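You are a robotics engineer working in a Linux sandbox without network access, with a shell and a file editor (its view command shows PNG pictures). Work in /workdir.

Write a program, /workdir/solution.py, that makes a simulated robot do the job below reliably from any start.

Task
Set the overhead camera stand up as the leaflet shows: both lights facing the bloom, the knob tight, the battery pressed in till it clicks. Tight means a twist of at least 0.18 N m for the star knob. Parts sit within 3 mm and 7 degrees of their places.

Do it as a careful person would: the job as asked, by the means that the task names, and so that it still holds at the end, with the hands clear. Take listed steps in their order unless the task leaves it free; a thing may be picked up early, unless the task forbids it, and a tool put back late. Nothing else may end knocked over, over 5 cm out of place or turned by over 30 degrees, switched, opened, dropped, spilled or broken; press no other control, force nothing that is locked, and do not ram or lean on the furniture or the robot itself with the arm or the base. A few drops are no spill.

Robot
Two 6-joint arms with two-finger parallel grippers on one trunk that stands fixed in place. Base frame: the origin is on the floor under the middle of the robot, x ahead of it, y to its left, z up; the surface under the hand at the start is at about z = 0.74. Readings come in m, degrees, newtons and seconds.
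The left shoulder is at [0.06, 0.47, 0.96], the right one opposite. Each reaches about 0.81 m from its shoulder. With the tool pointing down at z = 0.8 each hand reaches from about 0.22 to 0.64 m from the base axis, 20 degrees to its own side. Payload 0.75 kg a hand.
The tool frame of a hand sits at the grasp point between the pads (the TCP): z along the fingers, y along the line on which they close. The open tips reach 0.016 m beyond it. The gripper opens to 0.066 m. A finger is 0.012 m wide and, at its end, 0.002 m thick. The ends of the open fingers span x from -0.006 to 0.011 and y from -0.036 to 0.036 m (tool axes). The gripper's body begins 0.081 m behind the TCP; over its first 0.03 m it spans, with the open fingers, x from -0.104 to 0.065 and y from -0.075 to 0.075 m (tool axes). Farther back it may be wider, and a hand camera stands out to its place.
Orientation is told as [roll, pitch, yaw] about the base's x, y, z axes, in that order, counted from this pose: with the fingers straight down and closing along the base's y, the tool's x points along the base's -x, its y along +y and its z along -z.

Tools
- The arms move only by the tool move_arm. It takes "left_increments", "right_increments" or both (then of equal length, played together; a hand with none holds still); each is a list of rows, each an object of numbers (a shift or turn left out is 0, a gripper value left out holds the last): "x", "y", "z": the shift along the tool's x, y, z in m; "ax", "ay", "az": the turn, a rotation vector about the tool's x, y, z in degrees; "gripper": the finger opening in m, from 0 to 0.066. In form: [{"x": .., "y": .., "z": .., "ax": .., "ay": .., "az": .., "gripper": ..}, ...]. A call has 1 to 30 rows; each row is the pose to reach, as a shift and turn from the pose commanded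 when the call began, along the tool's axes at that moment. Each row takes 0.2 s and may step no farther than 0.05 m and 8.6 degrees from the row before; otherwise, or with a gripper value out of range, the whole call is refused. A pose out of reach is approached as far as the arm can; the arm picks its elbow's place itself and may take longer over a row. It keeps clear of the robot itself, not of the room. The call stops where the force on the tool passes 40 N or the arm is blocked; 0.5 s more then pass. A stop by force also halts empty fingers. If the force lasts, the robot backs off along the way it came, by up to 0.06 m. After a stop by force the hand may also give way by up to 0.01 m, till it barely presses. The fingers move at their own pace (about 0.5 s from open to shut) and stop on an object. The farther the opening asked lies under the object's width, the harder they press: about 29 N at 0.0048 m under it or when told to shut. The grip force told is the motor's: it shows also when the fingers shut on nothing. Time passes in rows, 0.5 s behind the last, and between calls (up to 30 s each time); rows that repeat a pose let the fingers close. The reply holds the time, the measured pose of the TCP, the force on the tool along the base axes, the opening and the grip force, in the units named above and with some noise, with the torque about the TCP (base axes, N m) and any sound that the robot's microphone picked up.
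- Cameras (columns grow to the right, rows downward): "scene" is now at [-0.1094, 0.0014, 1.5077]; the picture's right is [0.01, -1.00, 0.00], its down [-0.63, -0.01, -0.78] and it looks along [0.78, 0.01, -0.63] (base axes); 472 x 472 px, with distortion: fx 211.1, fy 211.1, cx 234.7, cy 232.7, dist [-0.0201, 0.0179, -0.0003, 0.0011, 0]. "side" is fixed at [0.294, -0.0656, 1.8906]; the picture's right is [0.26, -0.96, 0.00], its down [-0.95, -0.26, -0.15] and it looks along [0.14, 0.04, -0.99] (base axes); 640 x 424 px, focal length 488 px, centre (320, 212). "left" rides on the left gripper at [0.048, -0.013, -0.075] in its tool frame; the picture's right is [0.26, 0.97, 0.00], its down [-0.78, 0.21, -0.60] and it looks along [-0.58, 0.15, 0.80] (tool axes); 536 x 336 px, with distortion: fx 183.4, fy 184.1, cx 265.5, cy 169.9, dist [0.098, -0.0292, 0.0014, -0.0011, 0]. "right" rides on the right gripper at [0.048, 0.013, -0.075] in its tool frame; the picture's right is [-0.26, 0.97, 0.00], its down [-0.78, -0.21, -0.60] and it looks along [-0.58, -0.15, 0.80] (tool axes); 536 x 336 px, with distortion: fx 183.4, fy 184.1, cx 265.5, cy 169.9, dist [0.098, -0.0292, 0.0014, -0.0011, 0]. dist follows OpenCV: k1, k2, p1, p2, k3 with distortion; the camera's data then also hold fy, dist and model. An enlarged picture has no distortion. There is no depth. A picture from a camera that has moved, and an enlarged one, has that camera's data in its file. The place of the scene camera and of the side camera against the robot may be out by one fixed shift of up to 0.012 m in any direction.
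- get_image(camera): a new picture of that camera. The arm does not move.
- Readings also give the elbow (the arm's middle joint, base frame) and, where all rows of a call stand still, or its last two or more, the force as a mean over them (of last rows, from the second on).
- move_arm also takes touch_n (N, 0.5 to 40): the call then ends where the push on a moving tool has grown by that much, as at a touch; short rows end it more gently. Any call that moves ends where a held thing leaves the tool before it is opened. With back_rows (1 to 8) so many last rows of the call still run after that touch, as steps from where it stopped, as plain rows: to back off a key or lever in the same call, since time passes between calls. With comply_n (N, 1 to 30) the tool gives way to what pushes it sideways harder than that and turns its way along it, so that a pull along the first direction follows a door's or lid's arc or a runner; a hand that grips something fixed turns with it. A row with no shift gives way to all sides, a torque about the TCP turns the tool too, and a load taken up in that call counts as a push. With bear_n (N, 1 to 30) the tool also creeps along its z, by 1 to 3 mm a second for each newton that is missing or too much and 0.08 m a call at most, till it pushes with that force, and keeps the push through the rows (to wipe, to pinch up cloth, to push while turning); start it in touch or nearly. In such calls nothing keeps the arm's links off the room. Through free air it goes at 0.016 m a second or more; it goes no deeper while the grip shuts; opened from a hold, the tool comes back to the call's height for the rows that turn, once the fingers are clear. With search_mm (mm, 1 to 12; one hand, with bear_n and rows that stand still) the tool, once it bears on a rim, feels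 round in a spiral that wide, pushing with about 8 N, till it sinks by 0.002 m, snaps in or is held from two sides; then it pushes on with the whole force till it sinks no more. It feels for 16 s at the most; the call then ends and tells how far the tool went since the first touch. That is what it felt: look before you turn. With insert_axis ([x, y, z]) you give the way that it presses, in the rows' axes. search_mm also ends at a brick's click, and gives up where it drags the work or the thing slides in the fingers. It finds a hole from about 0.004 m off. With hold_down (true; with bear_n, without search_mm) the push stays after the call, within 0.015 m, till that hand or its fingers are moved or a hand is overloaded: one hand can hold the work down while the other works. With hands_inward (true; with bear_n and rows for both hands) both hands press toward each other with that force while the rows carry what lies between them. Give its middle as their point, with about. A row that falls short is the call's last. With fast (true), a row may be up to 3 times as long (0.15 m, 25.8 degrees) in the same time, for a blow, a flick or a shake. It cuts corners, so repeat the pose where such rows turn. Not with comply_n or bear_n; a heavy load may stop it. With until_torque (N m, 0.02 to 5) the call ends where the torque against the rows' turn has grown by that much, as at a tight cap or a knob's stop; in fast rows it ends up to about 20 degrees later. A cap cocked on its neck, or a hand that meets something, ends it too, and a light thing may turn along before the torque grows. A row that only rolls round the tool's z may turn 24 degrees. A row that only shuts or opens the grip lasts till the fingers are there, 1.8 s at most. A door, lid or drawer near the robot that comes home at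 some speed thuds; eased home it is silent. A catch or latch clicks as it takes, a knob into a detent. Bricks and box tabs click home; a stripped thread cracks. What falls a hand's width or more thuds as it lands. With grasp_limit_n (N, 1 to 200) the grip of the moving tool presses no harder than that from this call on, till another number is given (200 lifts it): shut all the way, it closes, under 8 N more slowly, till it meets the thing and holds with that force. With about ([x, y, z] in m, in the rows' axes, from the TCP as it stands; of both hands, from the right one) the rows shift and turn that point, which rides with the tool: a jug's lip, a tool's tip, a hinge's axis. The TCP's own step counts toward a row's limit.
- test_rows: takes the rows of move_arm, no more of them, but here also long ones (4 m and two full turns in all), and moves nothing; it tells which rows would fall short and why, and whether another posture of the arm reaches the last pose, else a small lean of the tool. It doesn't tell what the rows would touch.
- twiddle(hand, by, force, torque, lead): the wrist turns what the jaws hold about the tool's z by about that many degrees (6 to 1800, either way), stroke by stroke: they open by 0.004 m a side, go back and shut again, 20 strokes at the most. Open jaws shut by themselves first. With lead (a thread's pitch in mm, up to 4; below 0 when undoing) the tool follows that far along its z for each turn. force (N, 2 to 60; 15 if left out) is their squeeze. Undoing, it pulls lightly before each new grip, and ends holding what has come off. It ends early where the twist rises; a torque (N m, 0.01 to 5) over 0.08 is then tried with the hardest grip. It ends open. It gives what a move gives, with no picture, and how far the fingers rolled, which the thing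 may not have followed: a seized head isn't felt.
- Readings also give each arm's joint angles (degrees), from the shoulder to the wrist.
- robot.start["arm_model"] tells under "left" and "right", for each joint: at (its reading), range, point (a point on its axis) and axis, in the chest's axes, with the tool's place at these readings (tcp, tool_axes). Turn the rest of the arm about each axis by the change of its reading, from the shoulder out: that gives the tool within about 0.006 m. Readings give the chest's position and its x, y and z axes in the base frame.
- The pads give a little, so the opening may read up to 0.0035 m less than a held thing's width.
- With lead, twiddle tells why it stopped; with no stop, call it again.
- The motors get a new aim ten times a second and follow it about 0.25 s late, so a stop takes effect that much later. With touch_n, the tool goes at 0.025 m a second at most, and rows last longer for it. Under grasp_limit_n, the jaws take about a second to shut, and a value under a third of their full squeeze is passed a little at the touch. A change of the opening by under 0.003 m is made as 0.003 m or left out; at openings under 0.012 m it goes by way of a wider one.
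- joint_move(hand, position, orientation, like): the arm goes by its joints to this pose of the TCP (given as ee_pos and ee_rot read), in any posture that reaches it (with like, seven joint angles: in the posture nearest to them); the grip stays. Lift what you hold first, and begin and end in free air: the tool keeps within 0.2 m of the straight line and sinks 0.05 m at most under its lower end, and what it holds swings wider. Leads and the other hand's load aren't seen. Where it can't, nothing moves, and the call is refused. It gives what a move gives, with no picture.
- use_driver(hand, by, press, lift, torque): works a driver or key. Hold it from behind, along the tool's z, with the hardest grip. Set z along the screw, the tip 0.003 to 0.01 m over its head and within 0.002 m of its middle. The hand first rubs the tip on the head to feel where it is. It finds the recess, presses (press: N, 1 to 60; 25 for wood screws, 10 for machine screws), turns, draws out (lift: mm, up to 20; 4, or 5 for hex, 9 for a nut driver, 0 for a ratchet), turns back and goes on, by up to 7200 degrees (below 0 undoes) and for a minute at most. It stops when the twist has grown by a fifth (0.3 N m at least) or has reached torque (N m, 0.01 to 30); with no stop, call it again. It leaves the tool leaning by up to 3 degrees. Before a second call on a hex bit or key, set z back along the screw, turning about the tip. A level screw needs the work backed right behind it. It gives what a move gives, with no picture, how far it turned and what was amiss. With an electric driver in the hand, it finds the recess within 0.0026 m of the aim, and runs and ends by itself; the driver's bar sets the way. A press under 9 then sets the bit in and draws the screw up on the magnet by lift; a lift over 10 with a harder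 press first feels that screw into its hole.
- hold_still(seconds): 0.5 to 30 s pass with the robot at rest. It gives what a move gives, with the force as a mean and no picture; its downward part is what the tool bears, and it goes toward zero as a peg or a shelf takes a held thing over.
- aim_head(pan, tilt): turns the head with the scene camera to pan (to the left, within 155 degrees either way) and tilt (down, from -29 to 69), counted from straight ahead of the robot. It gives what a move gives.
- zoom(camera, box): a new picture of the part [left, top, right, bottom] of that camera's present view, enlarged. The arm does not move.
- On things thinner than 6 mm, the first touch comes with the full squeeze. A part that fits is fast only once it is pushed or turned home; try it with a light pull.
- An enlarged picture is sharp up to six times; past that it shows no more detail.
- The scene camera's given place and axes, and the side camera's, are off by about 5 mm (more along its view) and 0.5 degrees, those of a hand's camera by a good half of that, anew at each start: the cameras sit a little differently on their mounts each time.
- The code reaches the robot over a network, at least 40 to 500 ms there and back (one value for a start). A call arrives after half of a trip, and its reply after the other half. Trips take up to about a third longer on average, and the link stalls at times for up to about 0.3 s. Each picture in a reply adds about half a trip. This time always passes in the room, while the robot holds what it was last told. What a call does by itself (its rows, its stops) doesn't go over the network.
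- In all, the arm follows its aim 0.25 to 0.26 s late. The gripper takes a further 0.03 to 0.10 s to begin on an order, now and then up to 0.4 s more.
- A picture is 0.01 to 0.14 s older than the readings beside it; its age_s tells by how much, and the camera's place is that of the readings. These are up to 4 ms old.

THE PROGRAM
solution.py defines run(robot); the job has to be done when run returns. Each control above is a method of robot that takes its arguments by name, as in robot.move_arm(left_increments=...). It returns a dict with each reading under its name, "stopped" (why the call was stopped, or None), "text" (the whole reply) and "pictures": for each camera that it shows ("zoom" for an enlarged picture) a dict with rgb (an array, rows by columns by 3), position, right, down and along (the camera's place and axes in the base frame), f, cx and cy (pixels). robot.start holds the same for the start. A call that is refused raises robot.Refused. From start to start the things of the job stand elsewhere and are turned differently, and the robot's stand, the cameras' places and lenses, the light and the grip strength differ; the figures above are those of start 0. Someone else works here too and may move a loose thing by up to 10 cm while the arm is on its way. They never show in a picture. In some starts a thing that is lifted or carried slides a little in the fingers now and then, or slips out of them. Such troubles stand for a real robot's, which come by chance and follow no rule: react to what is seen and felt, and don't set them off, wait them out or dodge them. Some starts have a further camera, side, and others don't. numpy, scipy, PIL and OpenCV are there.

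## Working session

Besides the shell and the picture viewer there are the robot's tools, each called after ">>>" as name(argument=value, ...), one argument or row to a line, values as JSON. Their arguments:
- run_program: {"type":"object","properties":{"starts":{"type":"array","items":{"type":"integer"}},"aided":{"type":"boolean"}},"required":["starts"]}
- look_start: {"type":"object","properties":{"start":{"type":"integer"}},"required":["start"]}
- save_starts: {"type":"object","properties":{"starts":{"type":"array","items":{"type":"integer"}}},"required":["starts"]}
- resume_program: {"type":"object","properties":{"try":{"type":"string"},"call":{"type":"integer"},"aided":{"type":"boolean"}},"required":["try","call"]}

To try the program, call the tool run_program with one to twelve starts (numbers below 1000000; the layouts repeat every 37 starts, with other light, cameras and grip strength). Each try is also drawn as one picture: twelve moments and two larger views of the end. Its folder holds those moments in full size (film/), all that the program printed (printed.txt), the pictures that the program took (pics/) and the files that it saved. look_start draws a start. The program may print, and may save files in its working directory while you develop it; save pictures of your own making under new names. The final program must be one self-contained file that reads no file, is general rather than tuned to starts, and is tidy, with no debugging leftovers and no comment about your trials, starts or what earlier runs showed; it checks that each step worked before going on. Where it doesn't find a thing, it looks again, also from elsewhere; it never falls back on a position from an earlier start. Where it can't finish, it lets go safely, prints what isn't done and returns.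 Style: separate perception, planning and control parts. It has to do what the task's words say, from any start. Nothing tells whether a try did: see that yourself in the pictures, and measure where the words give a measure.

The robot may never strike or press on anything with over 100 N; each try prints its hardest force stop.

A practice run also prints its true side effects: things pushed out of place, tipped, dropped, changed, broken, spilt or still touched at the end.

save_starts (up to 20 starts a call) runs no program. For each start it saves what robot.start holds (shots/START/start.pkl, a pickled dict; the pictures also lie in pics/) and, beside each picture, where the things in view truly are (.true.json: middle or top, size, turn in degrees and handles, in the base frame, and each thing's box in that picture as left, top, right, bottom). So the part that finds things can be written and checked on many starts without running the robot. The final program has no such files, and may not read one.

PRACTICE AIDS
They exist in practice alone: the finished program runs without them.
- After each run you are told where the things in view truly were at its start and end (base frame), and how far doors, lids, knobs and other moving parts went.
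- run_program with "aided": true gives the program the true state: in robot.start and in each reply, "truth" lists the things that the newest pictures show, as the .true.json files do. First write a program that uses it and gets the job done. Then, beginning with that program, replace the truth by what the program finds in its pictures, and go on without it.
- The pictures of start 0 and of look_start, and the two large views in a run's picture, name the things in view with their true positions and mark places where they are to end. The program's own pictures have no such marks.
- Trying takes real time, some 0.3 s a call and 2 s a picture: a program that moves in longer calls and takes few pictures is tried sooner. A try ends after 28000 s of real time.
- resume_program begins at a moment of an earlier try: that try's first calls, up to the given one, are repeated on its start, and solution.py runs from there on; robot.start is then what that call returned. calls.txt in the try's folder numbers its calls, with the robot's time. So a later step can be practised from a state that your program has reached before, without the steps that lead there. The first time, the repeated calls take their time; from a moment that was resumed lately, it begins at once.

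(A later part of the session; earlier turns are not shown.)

View /tmp/a.png

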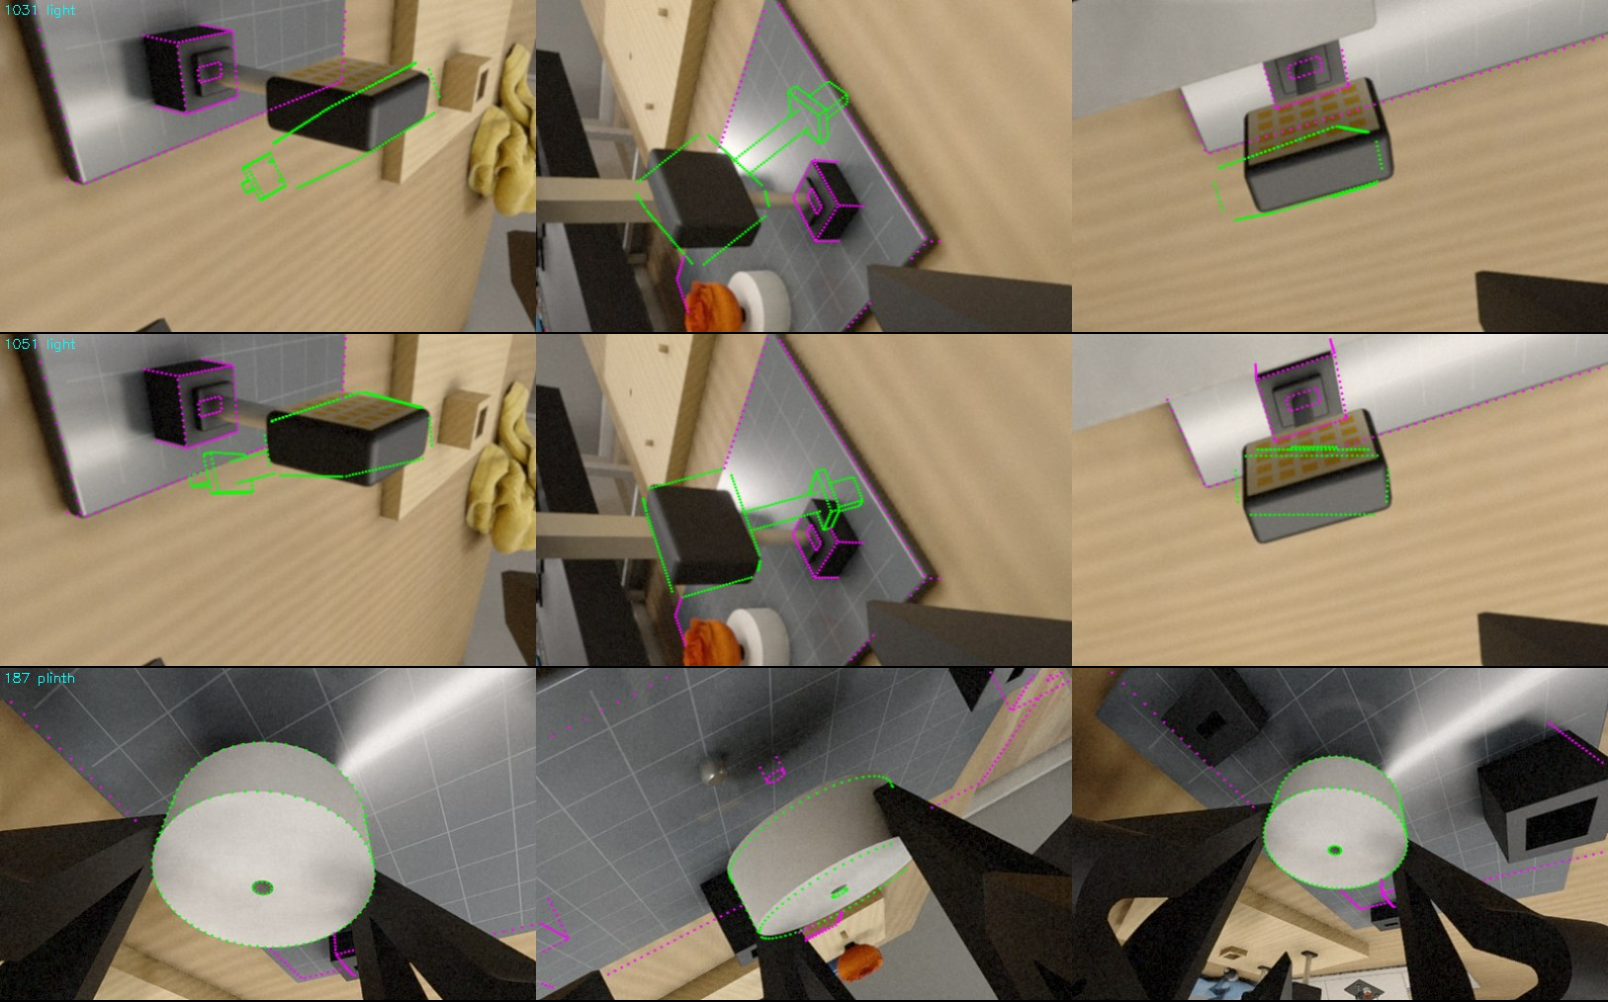

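```bash
cd /workdir; wc -l src/*.py; ls runs | tail -20; cat src/i_eyes.py
```

```text
   137 src/a_geometry.py
   237 src/b_shapes.py
   284 src/c_kit.py
   262 src/d_vision.py
   387 src/e_search.py
   199 src/f_arm_model.py
   391 src/g_planning.py
   230 src/h_control.py
   154 src/i_eyes.py
   309 src/j_skills.py
   198 src/k_job.py
  2788 total
043_start30
043_start31
043_start32
043_start33
044_start18
044_start25
044_start27
044_start30
044_start32
044_start34
044_start35
044_start36
045_start113
045_start114
045_start115
045_start116
045_start119
045_start120
045_start121
045_start146


# ======================================================================================================================
# Perception: taking pictures, and keeping the bench up to date with them
# ======================================================================================================================

class Eyes:
    """The head's camera and the two on the hands."""

    ZOOM = 6

    def __init__(self, robot, arms, bench):
        self.robot, self.arms, self.bench = robot, arms, bench
        self.lenses = {hand: View.of(robot.start['pictures'][hand]) for hand in HANDS}
        self.scene_error = np.zeros(6)

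    def aim_head(self, pan=0):
        self.robot.aim_head(pan=pan, tilt=50)
        self.lenses['scene'] = View.of(self.robot.get_image(camera='scene')['pictures']['scene'])

    def _lens(self, camera):
        lens, arm = copy.copy(self.lenses[camera]), self.arms.get(camera)
        lens.pose = arm.chain.camera(arm.q) if arm else nudged(lens.pose, self.scene_error)
        return lens

    def _zoom(self, camera, centre, factor):
        half = self.lenses[camera].size / factor / 2
        centre = np.clip(centre, half, self.lenses[camera].size - half)
        view = View.of(self.robot.zoom(camera=camera, box=np.r_[centre - half, centre + half].tolist())['pictures']['zoom'])
        if camera in self.arms:
            self.arms[camera].locate(self.arms[camera].q, view.pose @ inv(self.arms[camera].chain.told_mount))
        view.pose = self._lens(camera).pose
        return self._with_arms(view, camera)

    def _with_arms(self, view, camera):
        bodies = []
        for hand, arm in self.arms.items():
            own = [(hand_with(arm.gap, fingers_only=True), arm.pose)]
            bodies += own if hand == camera else arm.chain.bodies(arm.q, arm.gap) + [arm.chain.upper_arm(arm.q)]
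        view.blockers = [(shape, inv(view.pose) @ pose) for shape, pose in bodies]
        return view

    def look(self, camera, point, span, doubt=1.0):
        """An enlarged view that shows about span metres around a point."""
        lens = self._lens(camera)
        factor = lens.size.min() * max(lens.local(point)[2], 0.02) ** 2 / norm(point - lens.eye) / lens.f / span
        view = self._zoom(camera, lens.project(point), np.clip(factor, 1.2, self.ZOOM))
        view.doubt = doubt
        return view

    def overview(self):
        """The whole table, put together from enlarged tiles."""
        lens = self._lens('scene')
        pixels = lens.project(np.array([[x, y, z] for x, z in ((0.18, TABLE), (0.78, TABLE), (0.66, 0.95)) for y in (-0.72, 0.66)]))
        tile = lens.size[0] / self.ZOOM
        spans = zip(np.maximum(pixels.min(0), 0) + tile / 2, np.minimum(pixels.max(0), lens.size) - tile / 2)
        centres = itertools.product(*(np.linspace(low, high, int((high - low) / (tile - 7)) + 2) for low, high in spans))
        return self._with_arms(mosaic([self._zoom('scene', np.array(centre), self.ZOOM) for centre in centres]), 'scene')

    def sight_slab(self, calibration, camera, slab):
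        """Measures a slab's pose as one camera sees it, for the calibration."""
        view = self.look(camera, slab.middle, 0.3 if camera in HANDS else 0.34, doubt=0)
        trials = [(trial, fit_edges([trial], [guess(slab, 15 * MM, 4 * DEG)], self.bench.bodies([slab]), widths)[0])
                  for trial in (view, caught(view, slab.shape, slab.pose)) for widths in ((7, 4, 2.5, 1.5), (3, 2, 1.5))]
        view, fit = max(trials, key=lambda trial: trial[1].support * trial[1].count)
        if fit.support > 0.5 and fit.count > 80:
            calibration.add(camera, self.arms[camera].q if camera in HANDS else self.lenses[camera].pose, slab.name, view, fit)
            self.scene_error = calibration.scene_error

    def refit(self, views, guesses, widths, focus=None):
        """Fits things, given with their guesses, to the views and notes their poses. If the first of them fits badly, it is
        sought nearby by its colours. Says whether they show."""
        (thing, first), *rest = guesses.items()
        covers, others = [(entry.shape, entry.pose) for _, entry in rest], self.bench.bodies(guesses)
        evidence = Evidence(views[:2], thing, thing.middle, self.bench, covers=covers)

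        def fitted(pose):
            fits = fit_edges(views, [replace(first, pose=pose), *(entry for _, entry in rest)], others, widths, focus)
            return evidence.merit(fits[0]), fits

        merit, fits = fitted(first.pose)
        if merit < 0.2 or fits[0].support < 0.6:
            poses = climb(lambda poses: (poses, evidence.scores(poses, 2)), np.tile(first.pose, (4, 1, 1)), thing.shape.middle,
                          (6 * MM,) * 3, (0.15,) * 3, 12, 16, 0.15)[0]
            better, other_fits = max(map(fitted, poses), key=lambda outcome: outcome[0])
            if better > merit + 0.15:
                merit, fits = better, other_fits
        if thing.shape.ragged:
            merit, fits = fitted(find_stalk(views, fits[0].pose, covers + others))
        sparse_but_sure = fits[0].count >= 30 and fits[0].support + evidence.scores(fits[0].pose[None])[0] > 0.55
        supports = [fits[0].support + 0.1 * (merit > 0.4)] + [fit.support for fit in fits[1:]]
        if merit < 0.05 and not sparse_but_sure or min(supports) < 0.45:
            return False
        for thing, fit in reversed(list(zip(guesses, fits))):
            self.bench.shift(thing, fit.pose)
        for arm in self.arms.values():
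            arm.carry(arm.load)
        return True

    def watch(self, arm, thing, shift=2 * MM, turn=2 * DEG):
        """Corrects a thing's pose by one hand's camera alone, and says whether it shows."""
        view = self.look(arm.hand, thing.middle, 2 * thing.shape.radius + 0.03, doubt=0)
        return self.refit([view], {thing: guess(thing, shift, turn)}, (12, 6, 3, 1.5))

    def in_hand(self, arm, doubt=1.0):
        """A guess for the part in the fingers, which mostly slides along them and pivots between them."""
        shift, turn = ((2, 1, 2), (5, 5, 5)) if arm.load.shape.ragged else np.array([(2, 0.5, 2), (1.5, 5, 1.5)]) * doubt
        return guess(arm.load, np.array(shift) * MM, np.array(turn) * DEG, apply(arm.pose, FINGERTIP), arm.pose[:3, :3])

    def measure_load(self, arm):
        """Finds how the part sits in the fingers, and says whether it shows."""
        part = arm.load
        views = [self.look(camera, part.middle, 2 * part.shape.radius + 0.03, camera != arm.hand) for camera in (arm.hand, 'scene')]
        return self.refit(views, {part: self.in_hand(arm)}, (14, 7, 3, 1.5))

    def joint_views(self, step, part, cameras, own=None, span=0.1):
        """Views of where a part meets what it goes on. They are all brought into line with that of the own camera."""
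        centre = (step.mouth + 2 * apply(part.pose, np.array(part.kind.foot)) + part.middle) / 4
        return [self.look(camera, centre, span, camera != own) for camera in cameras]

    def follow_rocking(self, thing, views):
        """Finds from a thing on the column, or from the column itself, which way that leans in its socket."""
        base, column = self.bench['base'], self.bench['column']
        socket, axes = apply(base.pose, SOCKET), base.pose[:3, :3]
        entry, fits = guess(thing, 0.6 * MM, 1.5 * DEG, socket), []
        for lean in np.array([0 * EX, EX, -EX, EY, -EY]) * 2 * DEG:
            start = frame(rot(axes @ lean), socket) @ moved(thing.pose, -socket)
            fits += fit_edges(views, [replace(entry, pose=start)], self.bench.bodies([thing]), (6, 3, 1.5))
            if fits[0].support > 0.88:
                break
        best = max(fits, key=lambda fit: fit.support - 0.03 * (fit is not fits[0]))
        self.bench.shift(column, best.pose @ inv(thing.pose) @ column.pose)

    def align_column(self):
        """Places the column by the loose boom, which shows far better: it runs from its socket through the boom's hole."""
        column, boom = self.bench['column'], self.bench['boom']
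        hole = apply(boom.pose, BOOM_HOLE)
        axes = swing(column.pose[:3, 2], unit(hole - apply(self.bench['base'].pose, SOCKET))) @ column.pose[:3, :3]
        height = TENON + 24 * MM * angle(boom.pose[:3, 2], axes[:, 2])      # a boom that sags rides up on the column's shoulder
        column.pose = frame(axes, hole - height * axes[:, 2])

    def measure_joint(self, step, part, views, first=False):
        """Finds how a part, held or let go, stands to what it goes on; says whether both show."""
        column, mark = self.bench['column'], self.bench['boom'] if step.kind.screwed else step.parent
        if mark in [column, *self.bench.riders(column)]:
            self.follow_rocking(mark, views)
        holder = next((arm for arm in self.arms.values() if arm.load is part), None)
        tilt = 0.25 if mark.name == 'base' else 1.5
        guesses = {part: self.in_hand(holder, 1 if first else 0.6) if holder else guess(part, 3 * MM, 3 * DEG),
                   mark: guess(mark, (2 if first else 0.8) * MM, np.array([tilt, tilt, 1.5]) * DEG * (1 if first else 0.4), step.mouth)}
        shown = self.refit(views, guesses, (10, 5, 2.5, 1.5), step.mouth)
        if step.kind.screwed:
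            self.align_column()
        return shown
```

```bash
cd /workdir; cat src/k_job.py
```

```text
# ======================================================================================================================
# The job
# ======================================================================================================================

class Job:
    """Works through the leaflet. Whenever something goes wrong, it takes stock and tries again."""

    PATIENCE = 8

    def __init__(self, robot):
        self.worker = Worker(robot)
        self.arms, self.bench, self.room, self.eyes = self.worker.arms, self.worker.bench, self.worker.room, self.worker.eyes
        self.calibrated = False
        self.failed_grips = {part: [] for part in self.bench.parts}

    def run(self):
        """Does as much as can be done, clears the hands, and gives the steps that are left."""
        if self.persist(self.get_ready) and self.assemble() and self.persist(self.review):
            self.assemble()
        self.persist(self.finish)
        return [step for step in self.bench.steps if not step.done]

    def assemble(self):
        return all(step.done or self.persist(self.do, step) for step in self.bench.steps)

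    def persist(self, task, *arguments):
        for attempt in range(self.PATIENCE):
            try:
                if attempt:
                    self.empty_hands(insist=attempt % 3 == 0)
                    self.survey()
                task(*arguments)
                return True
            except (Setback, ValueError, LookupError, TypeError) as setback:
                print(f'Setback: {setback}.')
        return False

    def finish(self):
        self.empty_hands(insist=True)
        self.worker.park()

    # ---- knowing where things are

    def survey(self):
        """Finds the slabs and all loose parts with the head's camera, the arms being out of the way."""
        self.worker.park()
        for pan in (0, 20, -20, 0):
            self.eyes.aim_head(pan)
            view = self.eyes.overview()
            if find_slabs(view, self.bench):
                break
        if any(slab.pose is None for slab in self.bench.slabs.values()):
            raise Setback('the base or a board does not show')
        find_table(view, self.bench)
        find_parts(view, self.bench, [part for part in self.bench.parts if not part.parent and not self.held(part)])

    def held(self, part):
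        return any(arm.load is part for arm in self.arms.values())

    def empty_hands(self, insist):
        """Draws the hands back and puts down what they hold. The part that is due is kept if it would not lie steadily."""
        for arm in self.arms.values():
            if arm.load and arm.gap < 3 * MM:
                arm.load.pose = None
                arm.carry(None)
            self.worker.withdraw(arm)
        due = next((step.name for step in self.bench.steps if not step.done), None)
        for arm in self.arms.values():
            if arm.load:
                find_slabs(self.eyes.overview(), self.bench)
                move = Transfer(self.room, arm.load).plan()
                if not move and (insist or arm.load.name != due):
                    move = Transfer(self.room, arm.load).plan([arm.load.pose[2, :3]])
                if move:
                    self.worker.put_down(move)

    def get_ready(self):
        if not self.calibrated:
            self.survey()
            self.calibrated = self.worker.calibrate()
            if not self.calibrated:
                raise Setback('the cameras disagree')
            self.survey()
        self.position_base(0.8)

    def position_base(self, slack):
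        """Slides the base to where the arms can work on it, taking loose parts out of its way first."""
        base = self.bench['base']
        for attempt in range(12):
            if awkwardness(base.pose[None], self.room)[0] < slack:
                return
            movable = [part for part in self.bench.loose() if self.bench.ground(part.middle, -0.02) < TABLE + BOARD_HEIGHT / 1.5]
            fixed = self.bench.things([base, *self.bench.riders(base), *movable])
            path = plan_slide(self.room, fixed, slack + 0.3 * attempt)
            if len(path) == 1:
                return
            swept = apply_all(path, base.shape.cloud[::4]).reshape(-1, 3)
            for part in movable:
                if plate_distance(path, footprints([part])).min() < 0.015:
                    self.set_aside(part, swept)
            self.worker.drag_base(*plan_drag(self.room, path, fixed + movable))
            self.survey()

    def review(self):
        """Looks over the parts that nothing holds down. One that has left its place is to be fitted again."""
        self.worker.park()
        for step in self.bench.steps:
            if not (step.kind.screwed or step.kind.clicks or self.bench.riders(step.part)):
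                views = self.eyes.joint_views(step, step.part, ['scene'], span=0.15)
                step.done = self.worker.seated(step, views) or self.worker.inspect(step)

    # ---- moving parts about

    def blockers(self, part, goal, keep_off):
        """The loose parts that have to go before a part can be moved, and the first carry if there are none."""
        blockers = self.bench.burdens(part)
        for height in (0, part.kind.entry + LIFT) if goal is not None else ():
            blockers += self.bench.neighbours(part, moved(goal, height * EZ), 10 * MM)
        if blockers:
            return blockers, None
        move = Transfer(self.room, part, goal, keep_off, shun=self.failed_grips[part]).plan()
        if move:
            return [], move
        move = Transfer(self.room, part, goal, keep_off, ignore=self.bench.loose()).plan()
        if not move:
            return [], None
        hands = [(hand_with(opening), backed(pose @ move.grip.tool, distance)) for distance in (0, 0.02, APPROACH)
                 for pose, opening in ((move.start, move.opening), (move.end, move.end_opening))]
        return [other for other in self.bench.loose([part]) if clearance(hands, [(other.shape, other.pose)]) < 3 * MM], None

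    def take(self, part, goal, keep_off, waiting):
        """Picks a part up, after setting aside what is in its way."""
        for _ in range(4):
            self.worker.examine(part)
            blockers, move = self.blockers(part, goal, keep_off)
            if move:
                try:
                    return self.worker.pick(part, move)
                except Setback:
                    self.failed_grips[part].append((move.arm.hand, move.start @ move.grip.tool))
                    raise
            blockers = [other for other in blockers if other not in waiting]
            if not blockers:
                break
            berth = apply(part.pose, part.shape.middle + directions(200) * (part.shape.radius + 0.03))
            self.set_aside(blockers[0], np.vstack([keep_off, berth]), (*waiting, part))
        raise Setback(f'there is no way to grip the {part.name}')

    def carry(self, part, goal=None, keep_off=NOWHERE, waiting=()):
        """Picks a part up and gives the carry that is to follow."""
        if not self.held(part):
            self.take(part, goal, keep_off, waiting)
        move = Transfer(self.room, part, goal, keep_off).plan() or Transfer(self.room, part).plan()
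        if move is None:
            raise Setback(f'there is no room to put the {part.name} down')
        return move

    def set_aside(self, part, keep_off=NOWHERE, waiting=()):
        self.worker.put_down(self.carry(part, None, keep_off, waiting))

    # ---- the leaflet's steps

    def choose(self, step):
        """The part to use for a step."""
        spare = [part for part in self.bench.parts if part.name == step.name and not part.parent]
        if all(part.pose is None for part in spare):
            self.worker.hunt(spare[0])
        return max((part for part in spare if part.pose is not None), key=lambda part: (self.held(part), part.pose[2, 2]))

    def do(self, step):
        if step.part and not self.worker.inspect(step):
            if self.bench.riders(step.part):
                raise Setback(f'the {step.name} is not in its place')
            step.assign(None)
        if not step.part:
            self.position_base(12)
            part = self.choose(step)
            for _ in range(5):
                move = self.carry(part, step.target)
                if move.last and part.kind.same(move.end, step.target, 1 * MM, 1 * DEG):
                    break
                self.worker.put_down(move)
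            else:
                raise Setback(f'the {part.name} cannot be turned the right way')
            self.worker.fit(step, move)
        if step.kind.screwed:
            self.worker.screw(step)
            boom = next(other for other in self.bench.steps if other.name == 'boom')
            self.bench.shift(boom.part, boom.target)
            step.part.pose = step.target
        step.done = True


def run(robot):
    left = Job(robot).run()
    print('Not done: ' + ', '.join(step.name for step in left) + '.' if left else 'The stand is set up.')
```

```bash
cd /workdir; cat src/j_skills.py
```

```text
# ======================================================================================================================
# Control: the things a pair of hands can do
# ======================================================================================================================

class Worker:
    """Looks, picks, puts down, fits, screws, presses and slides. A skill that goes wrong raises a Setback."""

    def __init__(self, robot):
        self.arms = {hand: Arm(robot, hand) for hand in HANDS}
        self.bench = Bench()
        self.room = Room(self.bench, self.arms)
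        self.eyes = Eyes(robot, self.arms, self.bench)

    # ---- getting about and looking

    def go(self, arm, goal):
        """Takes an arm to joint angles, or its tool to a pose, by a free route."""
        q = goal if goal.ndim == 1 else arm.chain.solve(goal, 5 * DEG)
        if q is None:
            raise Setback(f'the {arm.hand} hand cannot reach its goal')
        route, partner = self.room.route(arm, q), self.partner(arm)
        if route is None and not partner.load and (retreat := self.room.route(partner, partner.rest)) is not None:
            partner.glide(retreat)
            route = self.room.route(arm, q)
        if route is None:
            raise Setback(f'the {arm.hand} arm finds no free way')
        arm.glide(route, 0.7 if arm.load else 1)

    def peer(self, arm, *arguments, **options):
        """Takes a hand to a lookout, and says whether there was one."""
        route = self.room.lookout(arm, *arguments, **options)
        if route is not None:
            arm.glide(route)
        return route is not None

    def park(self, *arms):
        for arm in arms or sorted(self.arms.values(), key=lambda arm: -arm.pose[2, 3]):
            if np.abs(arm.q - arm.rest).max() > 8 * DEG:
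                self.go(arm, arm.rest)
            if not arm.load and arm.opening < OPEN:
                arm.grip(OPEN)

    def withdraw(self, arm):
        """Draws a hand that is close to anything straight back or, if it holds a part, straight up."""
        if clearance(arm.bodies(), self.room.obstacles(arm)) < 0.02:
            arm.relax()
            if not arm.load and 3 * MM < arm.gap > arm.opening + 1 * MM:
                arm.grip(arm.gap + 10 * MM)
            arm.retreat((arm.load.kind.entry + 15 * MM) * EZ if arm.load else -0.04 * arm.pose[:3, 2])

    def partner(self, arm):
        return self.arms[other_hand(arm.hand)]

    def nearest_arm(self, point):
        return min(self.arms.values(), key=lambda arm: norm(point - arm.chain.shoulder))

    def calibrate(self):
        """Looks at the slabs from many sides, to learn where the hands and the cameras truly are; says if that worked."""
        calibration = Calibration({hand: arm.chain for hand, arm in self.arms.items()}, self.bench)
        for slab in self.bench.slabs.values():
            self.eyes.sight_slab(calibration, 'scene', slab)
        for arm in self.arms.values():
            board = min((self.bench[name] for name in BOARDS), key=lambda slab: norm(slab.middle - arm.chain.shoulder))
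            visited = [arm.q]

            def taste(angles, sights):
                novelty = np.min([norm((angles - q) * (1, 1, 1, 1, 1.5, 0.6), axis=1) for q in visited], axis=0)
                return 6 * ramp(sights[:, 2], 0.72, 0.4) - 1.5 * np.minimum(novelty, 1.6) + 0.6 * norm((angles - arm.q) * TRAVEL, axis=1)

            for i, slab in enumerate([self.bench['base']] * 3 + [board] * 6 + [self.bench['base']] * 4):
                if self.peer(arm, slab.middle[None], 0.26 if i < 4 else 0.22, taste, but=[slab]):
                    visited.append(arm.q)
                    self.eyes.sight_slab(calibration, arm.hand, slab)
            self.park(arm)
        return all(calibration.agreeing(hand) >= 8 for hand in HANDS)

    def sides(self, part, count, steepness):
        """Takes the nearer hand round a part, and at each stop gives the camera to use."""
        arm, sights = self.nearest_arm(part.middle), []
        self.park(self.partner(arm))

        def taste(angles, ways):
            alike = np.max([ways @ sight for sight in sights] or [0 * ways[:, 0]], axis=0)
            return 3 * np.abs(ways[:, 2] - steepness) + 4 * ramp(alike, 0.55, 1) + 1.5 * norm((angles - arm.q) * TRAVEL, axis=1)

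        for _ in range(count):
            arm.opening = OPEN
            close = self.peer(arm, apply(part.pose, part.shape.skin[::40]), 0.09 + 0.7 * part.shape.radius, taste, but=[part])
            if close:
                sights.append(unit(arm.chain.camera(arm.q)[:3, 3] - part.middle))
            yield arm.hand if close else 'scene'

    def examine(self, part):
        """Looks at a part and at the loose parts next to it from three sides, to find just how they lie."""
        near = [other for other in self.bench.neighbours(part, part.pose, Shape.NEAR) if not other.examined]
        views = {thing: [] for thing in [*near, part]}
        for camera in self.sides(part, 3, 0.75):
            for thing, seen in views.items():
                seen.append(self.eyes.look(camera, thing.middle, 2 * thing.shape.radius + 0.05, 0.4))
        for thing, seen in views.items():
            fit, merit = find_part(seen, thing, self.bench, thing.middle)
            if merit > 0.3 and norm(apply(fit.pose, thing.shape.middle) - thing.middle) < 0.035:
                thing.pose, thing.examined = fit.pose, True
            elif thing is part:
                part.mirages, part.pose = (*part.mirages, part.middle), None
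                raise Setback(f'the {part.name} is not where it was')

    def hunt(self, part):
        """Searches the table for a part with the hands' cameras, patch by patch."""
        for y, x in itertools.product((0, -0.25, -0.5, 0.25, 0.5), (0.36, 0.6)):
            point = np.array([x, y, TABLE])
            arm = self.nearest_arm(point)
            self.park(self.partner(arm))
            if self.peer(arm, point[None], 0.2, lambda angles, ways: -4 * ways[:, 2] + norm((angles - arm.q) * TRAVEL, axis=1)):
                fit, merit = find_part([self.eyes.look(arm.hand, point, 0.32)], part, self.bench, point, 0.22)
                if merit > 0.3:
                    part.pose = fit.pose
                    return
        raise Setback(f'the {part.name} is nowhere to be seen')

    # ---- picking and putting down

    def take_hold(self, arm, thing, grip, opening):
        """Brings the open fingers round a thing, watching it on the way, and shuts them."""
        self.park(self.partner(arm))
        arm.opening = opening
        self.go(arm, backed(thing.pose @ grip.tool, APPROACH))
        for distance in (18 * MM, 0):
            if not self.eyes.watch(arm, thing):
                raise Setback(f'the {thing.name} is not where it was')
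            arm.straight(backed(thing.pose @ grip.tool, distance), pace=8 * MM if distance else 4 * MM)
        arm.settle(thing.pose @ grip.tool, FINGERTIP, 1 * MM, 3)
        arm.grip(0, thing.kind.squeeze)
        if not 0.88 * grip.width - 2 * MM < arm.gap < grip.width + (6 if thing.shape.ragged else 2.5) * MM:
            self.let_go(arm, opening)
            raise Setback(f'the fingers did not close on the {thing.name} as they should')

    def let_go(self, arm, opening):
        arm.relax()
        arm.carry(None)
        arm.grip(opening)
        arm.retreat((5 * MM - APPROACH) * arm.pose[:3, 2])

    def pick(self, part, move):
        arm, part.pose = move.arm, move.start
        self.take_hold(arm, part, move.grip, move.opening)
        part.pose, part.examined, width = arm.pose @ inv(move.grip.tool), False, arm.gap
        arm.carry(part)
        arm.straight(moved(arm.pose, (part.kind.entry + LIFT) * EZ), pace=5 * MM)
        if arm.gap < width - 4 * MM or not self.eyes.measure_load(arm):
            raise Setback(f'the {part.name} did not come along')

    def put_down(self, move):
        arm, part = move.arm, move.arm.load
        self.go(arm, moved(move.end, LIFT * EZ) @ inv(arm.held))
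        self.eyes.measure_load(arm)
        arm.straight(moved(move.end, 4 * MM * EZ) @ inv(arm.held), pace=5 * MM)
        arm.straight(moved(move.end, -1.5 * MM * EZ) @ inv(arm.held), pace=2 * MM, learn=False)
        self.let_go(arm, move.end_opening)
        part.pose = move.end

    # ---- fitting

    def post_observer(self, arm, step, tool, sights):
        """Brings the other hand's camera to where it sees the joint from a new side; gives the cameras to use."""
        observer, kind = self.partner(arm), step.kind
        mouth = step.mouth + 3 * MM * EZ
        angles = arm.chain.solve_all(np.array([tool, backed(tool, APPROACH), moved(tool, kind.entry * EZ)]), 8 * DEG)
        keep_off = [body for q in angles if not np.isnan(q[0]) for body in arm.chain.bodies(q, OPEN)]
        if kind.screwed:
            keep_off += [(hand_with(OPEN), tool @ frame(rz(turn))) for turn in np.arange(12) * np.pi / 6]
        last = sights[-1] if sights else arm.chain.camera(arm.q)[:3, 3] - mouth

        def taste(angles, ways):
            alike = np.abs(unit(ways * (1, 1, 0)) @ unit(last * (1, 1, 0)))
            alike = 6 * ramp(alike, 0.5, 1) if sights else 1.2 * alike
            return 3 * np.abs(ways[:, 2] - 0.35) + alike + 0.7 * norm((angles - observer.q) * TRAVEL, axis=1)

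        points = mouth + np.array([EX, EY, -EX, -EY, EZ]) * 6 * MM
        if not self.peer(observer, points, 0.16 if kind.screwed else 0.12, taste, keep_off, [arm.load]):
            self.park(observer)
            return [arm.hand, 'scene']
        sights.append(observer.chain.camera(observer.q)[:3, 3] - mouth)
        return [arm.hand, observer.hand, 'scene']

    def fit(self, step, move):
        """Lines the held part up over its place by sight, eases it in, pushes it home, lets go and sees that it is there."""
        arm, part, kind, sights, cameras = move.arm, move.arm.load, step.kind, [], []
        down, loose = -step.target[:3, 2], part.shape.ragged

        def tool(height, aside=np.zeros(3)):
            return moved(kind.like(step.target, move.end), height * step.target[:3, 2] + aside) @ inv(arm.held)

        def foot():
            return apply(arm.held, np.array(kind.foot))

        def look(span=0.1):
            return self.eyes.joint_views(step, part, cameras, arm.hand, span)

        def look_anew():
            cameras[:] = self.post_observer(arm, step, tool(0), sights)
            return look()

        def measure(views, first=False):
            if not self.eyes.measure_joint(step, part, views, first):
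                raise Setback(f'the {part.name} or its place does not show')

        self.go(arm, tool(kind.entry + LIFT))
        measure(look_anew() + look(0.24)[:-1] + (look_anew()[1:] if loose else []), first=True)
        for attempt in range(10):
            arm.straight(tool(kind.entry + 6 * MM), pace=5 * MM, learn=attempt == 0)
            measure(look() + (look_anew()[1:] if loose or attempt % 3 == 2 else []))
            aside = step.target[:3, :3] @ rz(2.4 * attempt)[:, 0] * 0.35 * MM * np.sqrt(max(attempt - 2, 0))
            for _ in range(3):
                arm.settle(tool(kind.entry + 6 * MM, aside), foot(), 1.5 * MM, 3)
                if arm.thread(foot(), step.mouth + aside) < 1.3 * MM or step.entered(part.pose):
                    break
                arm.straight(tool(kind.entry + 7 * MM, aside), pace=3 * MM, learn=False)
            if loose:
                arm.straight(tool(kind.entry - 3 * MM, aside), pace=1 * MM, learn=False)
            arm.push(tool(kind.entry - 4 * MM, aside), foot(), kind.push * down, stir=not loose)
            measure(look())
            if step.entered(part.pose):
                break
            arm.relax()
            arm.retreat(-down * max(kind.entry + 5 * MM - step.miss(part.pose)[2], 0))
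        else:
            raise Setback(f'the {part.name} does not go in')
        part.pose = moved(part.pose, -step.target[:3, :2] @ step.miss(part.pose)[:2])
        arm.carry(part)
        depth, clicks = 6 * MM * kind.screwed, arm.clicks
        arm.straight(tool(depth - 1 * MM), pace=2 * MM, learn=False)
        for force in np.arange(6, 28, 3) if kind.clicks else kind.push * np.array([0.6, 1.2]):
            if arm.clicks > clicks or not kind.clicks and step.miss(part.pose)[2] < depth + 0.5 * MM:
                break
            arm.push(tool(depth), foot(), force * down, stir=not kind.clicks or force > 16)
        if kind.screwed:
            arm.relax()
            arm.roll(160 * DEG - arm.q[5], 15 * DEG, bear_n=5)
        step.assign(part)
        self.let_go(arm, move.end_opening)
        part.pose = kind.like(part.pose, step.target)
        if kind.clicks and arm.clicks > clicks:
            part.pose = step.target
        elif not self.seated(step, look()):
            raise Setback(f'the {part.name} is not in its place')

    def seated(self, step, views):
        return self.eyes.measure_joint(step, step.part, views) and step.seats(step.part.pose)

    def inspect(self, step):
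        """Looks at a part on the stand from three sides, and says whether it is in its place."""
        views = [self.eyes.joint_views(step, step.part, [camera], span=0.13)[0] for camera in self.sides(step.part, 3, 0.45)]
        views[0].doubt = 0
        return self.seated(step, views)

    def screw(self, step):
        """Turns the knob down stroke by stroke, and then tightens it."""
        arm, knob, tip, opening = self.nearest_arm(step.part.middle), step.part, FINGERTIP * EZ, 0.052
        height = np.clip(step.miss(knob.pose)[2], 0, 7 * MM)

        def tool(above):
            """The tool on the knob's axis, rolled as it is now."""
            axes = swing(arm.pose[:3, 2], -step.target[:3, 2]) @ arm.pose[:3, :3]
            return frame(axes, apply(step.target, (above + 15 * MM) * EZ) - axes @ tip)

        self.park(self.partner(arm))
        arm.opening = opening
        self.go(arm, tool(height + 0.03))
        arm.roll(-60 * DEG * int((arm.q[5] + 170 * DEG) / (60 * DEG)), 23 * DEG)
        for _ in range(14):
            arm.straight(tool(height), pace=3 * MM)
            arm.settle(tool(height), tip, 0.8 * MM, 3)
            arm.grip(0, 12)
            if arm.gap < 0.026:
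                break
            stopped = arm.roll(min(300 * DEG, 150 * DEG - arm.q[5]), 15 * DEG, until_torque=0.12)
            if stopped and height < 2.5 * MM and self.tighten(arm):
                self.let_go(arm, opening)
                return
            height = max(height - 0.85 * MM, 0)
            arm.grip(opening)
            arm.roll(-60 * DEG * int((arm.q[5] + 170 * DEG) / (60 * DEG)), 23 * DEG)
        self.let_go(arm, opening)
        raise Setback('the knob does not get tight')

    @staticmethod
    def tighten(arm):
        arm.grip(0)
        for _ in range(14):
            arm.roll(1.5 * DEG, 0.6 * DEG)
            if abs(arm.torque @ arm.pose[:3, 2]) > 0.36:
                return True
        return False

    # ---- sliding the base

    def drag_base(self, arm, grip, goal):
        """Drags the base by a socket, pulling that upward to take some weight off the table."""
        base = self.bench['base']
        self.take_hold(arm, base, grip, grip.width + 16 * MM)
        tools = drag_path(base.pose, goal, grip, 22)[0]
        arm.straight(moved(tools[1], 18 * MM * EZ), pace=3 * MM, learn=False)
        arm.trace(moved(tools[2:], 18 * MM * EZ), learn=False)
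        arm.straight(goal @ grip.tool, pace=3 * MM, learn=False)
        self.bench.shift(base, goal)
        self.let_go(arm, grip.width + 22 * MM)
```

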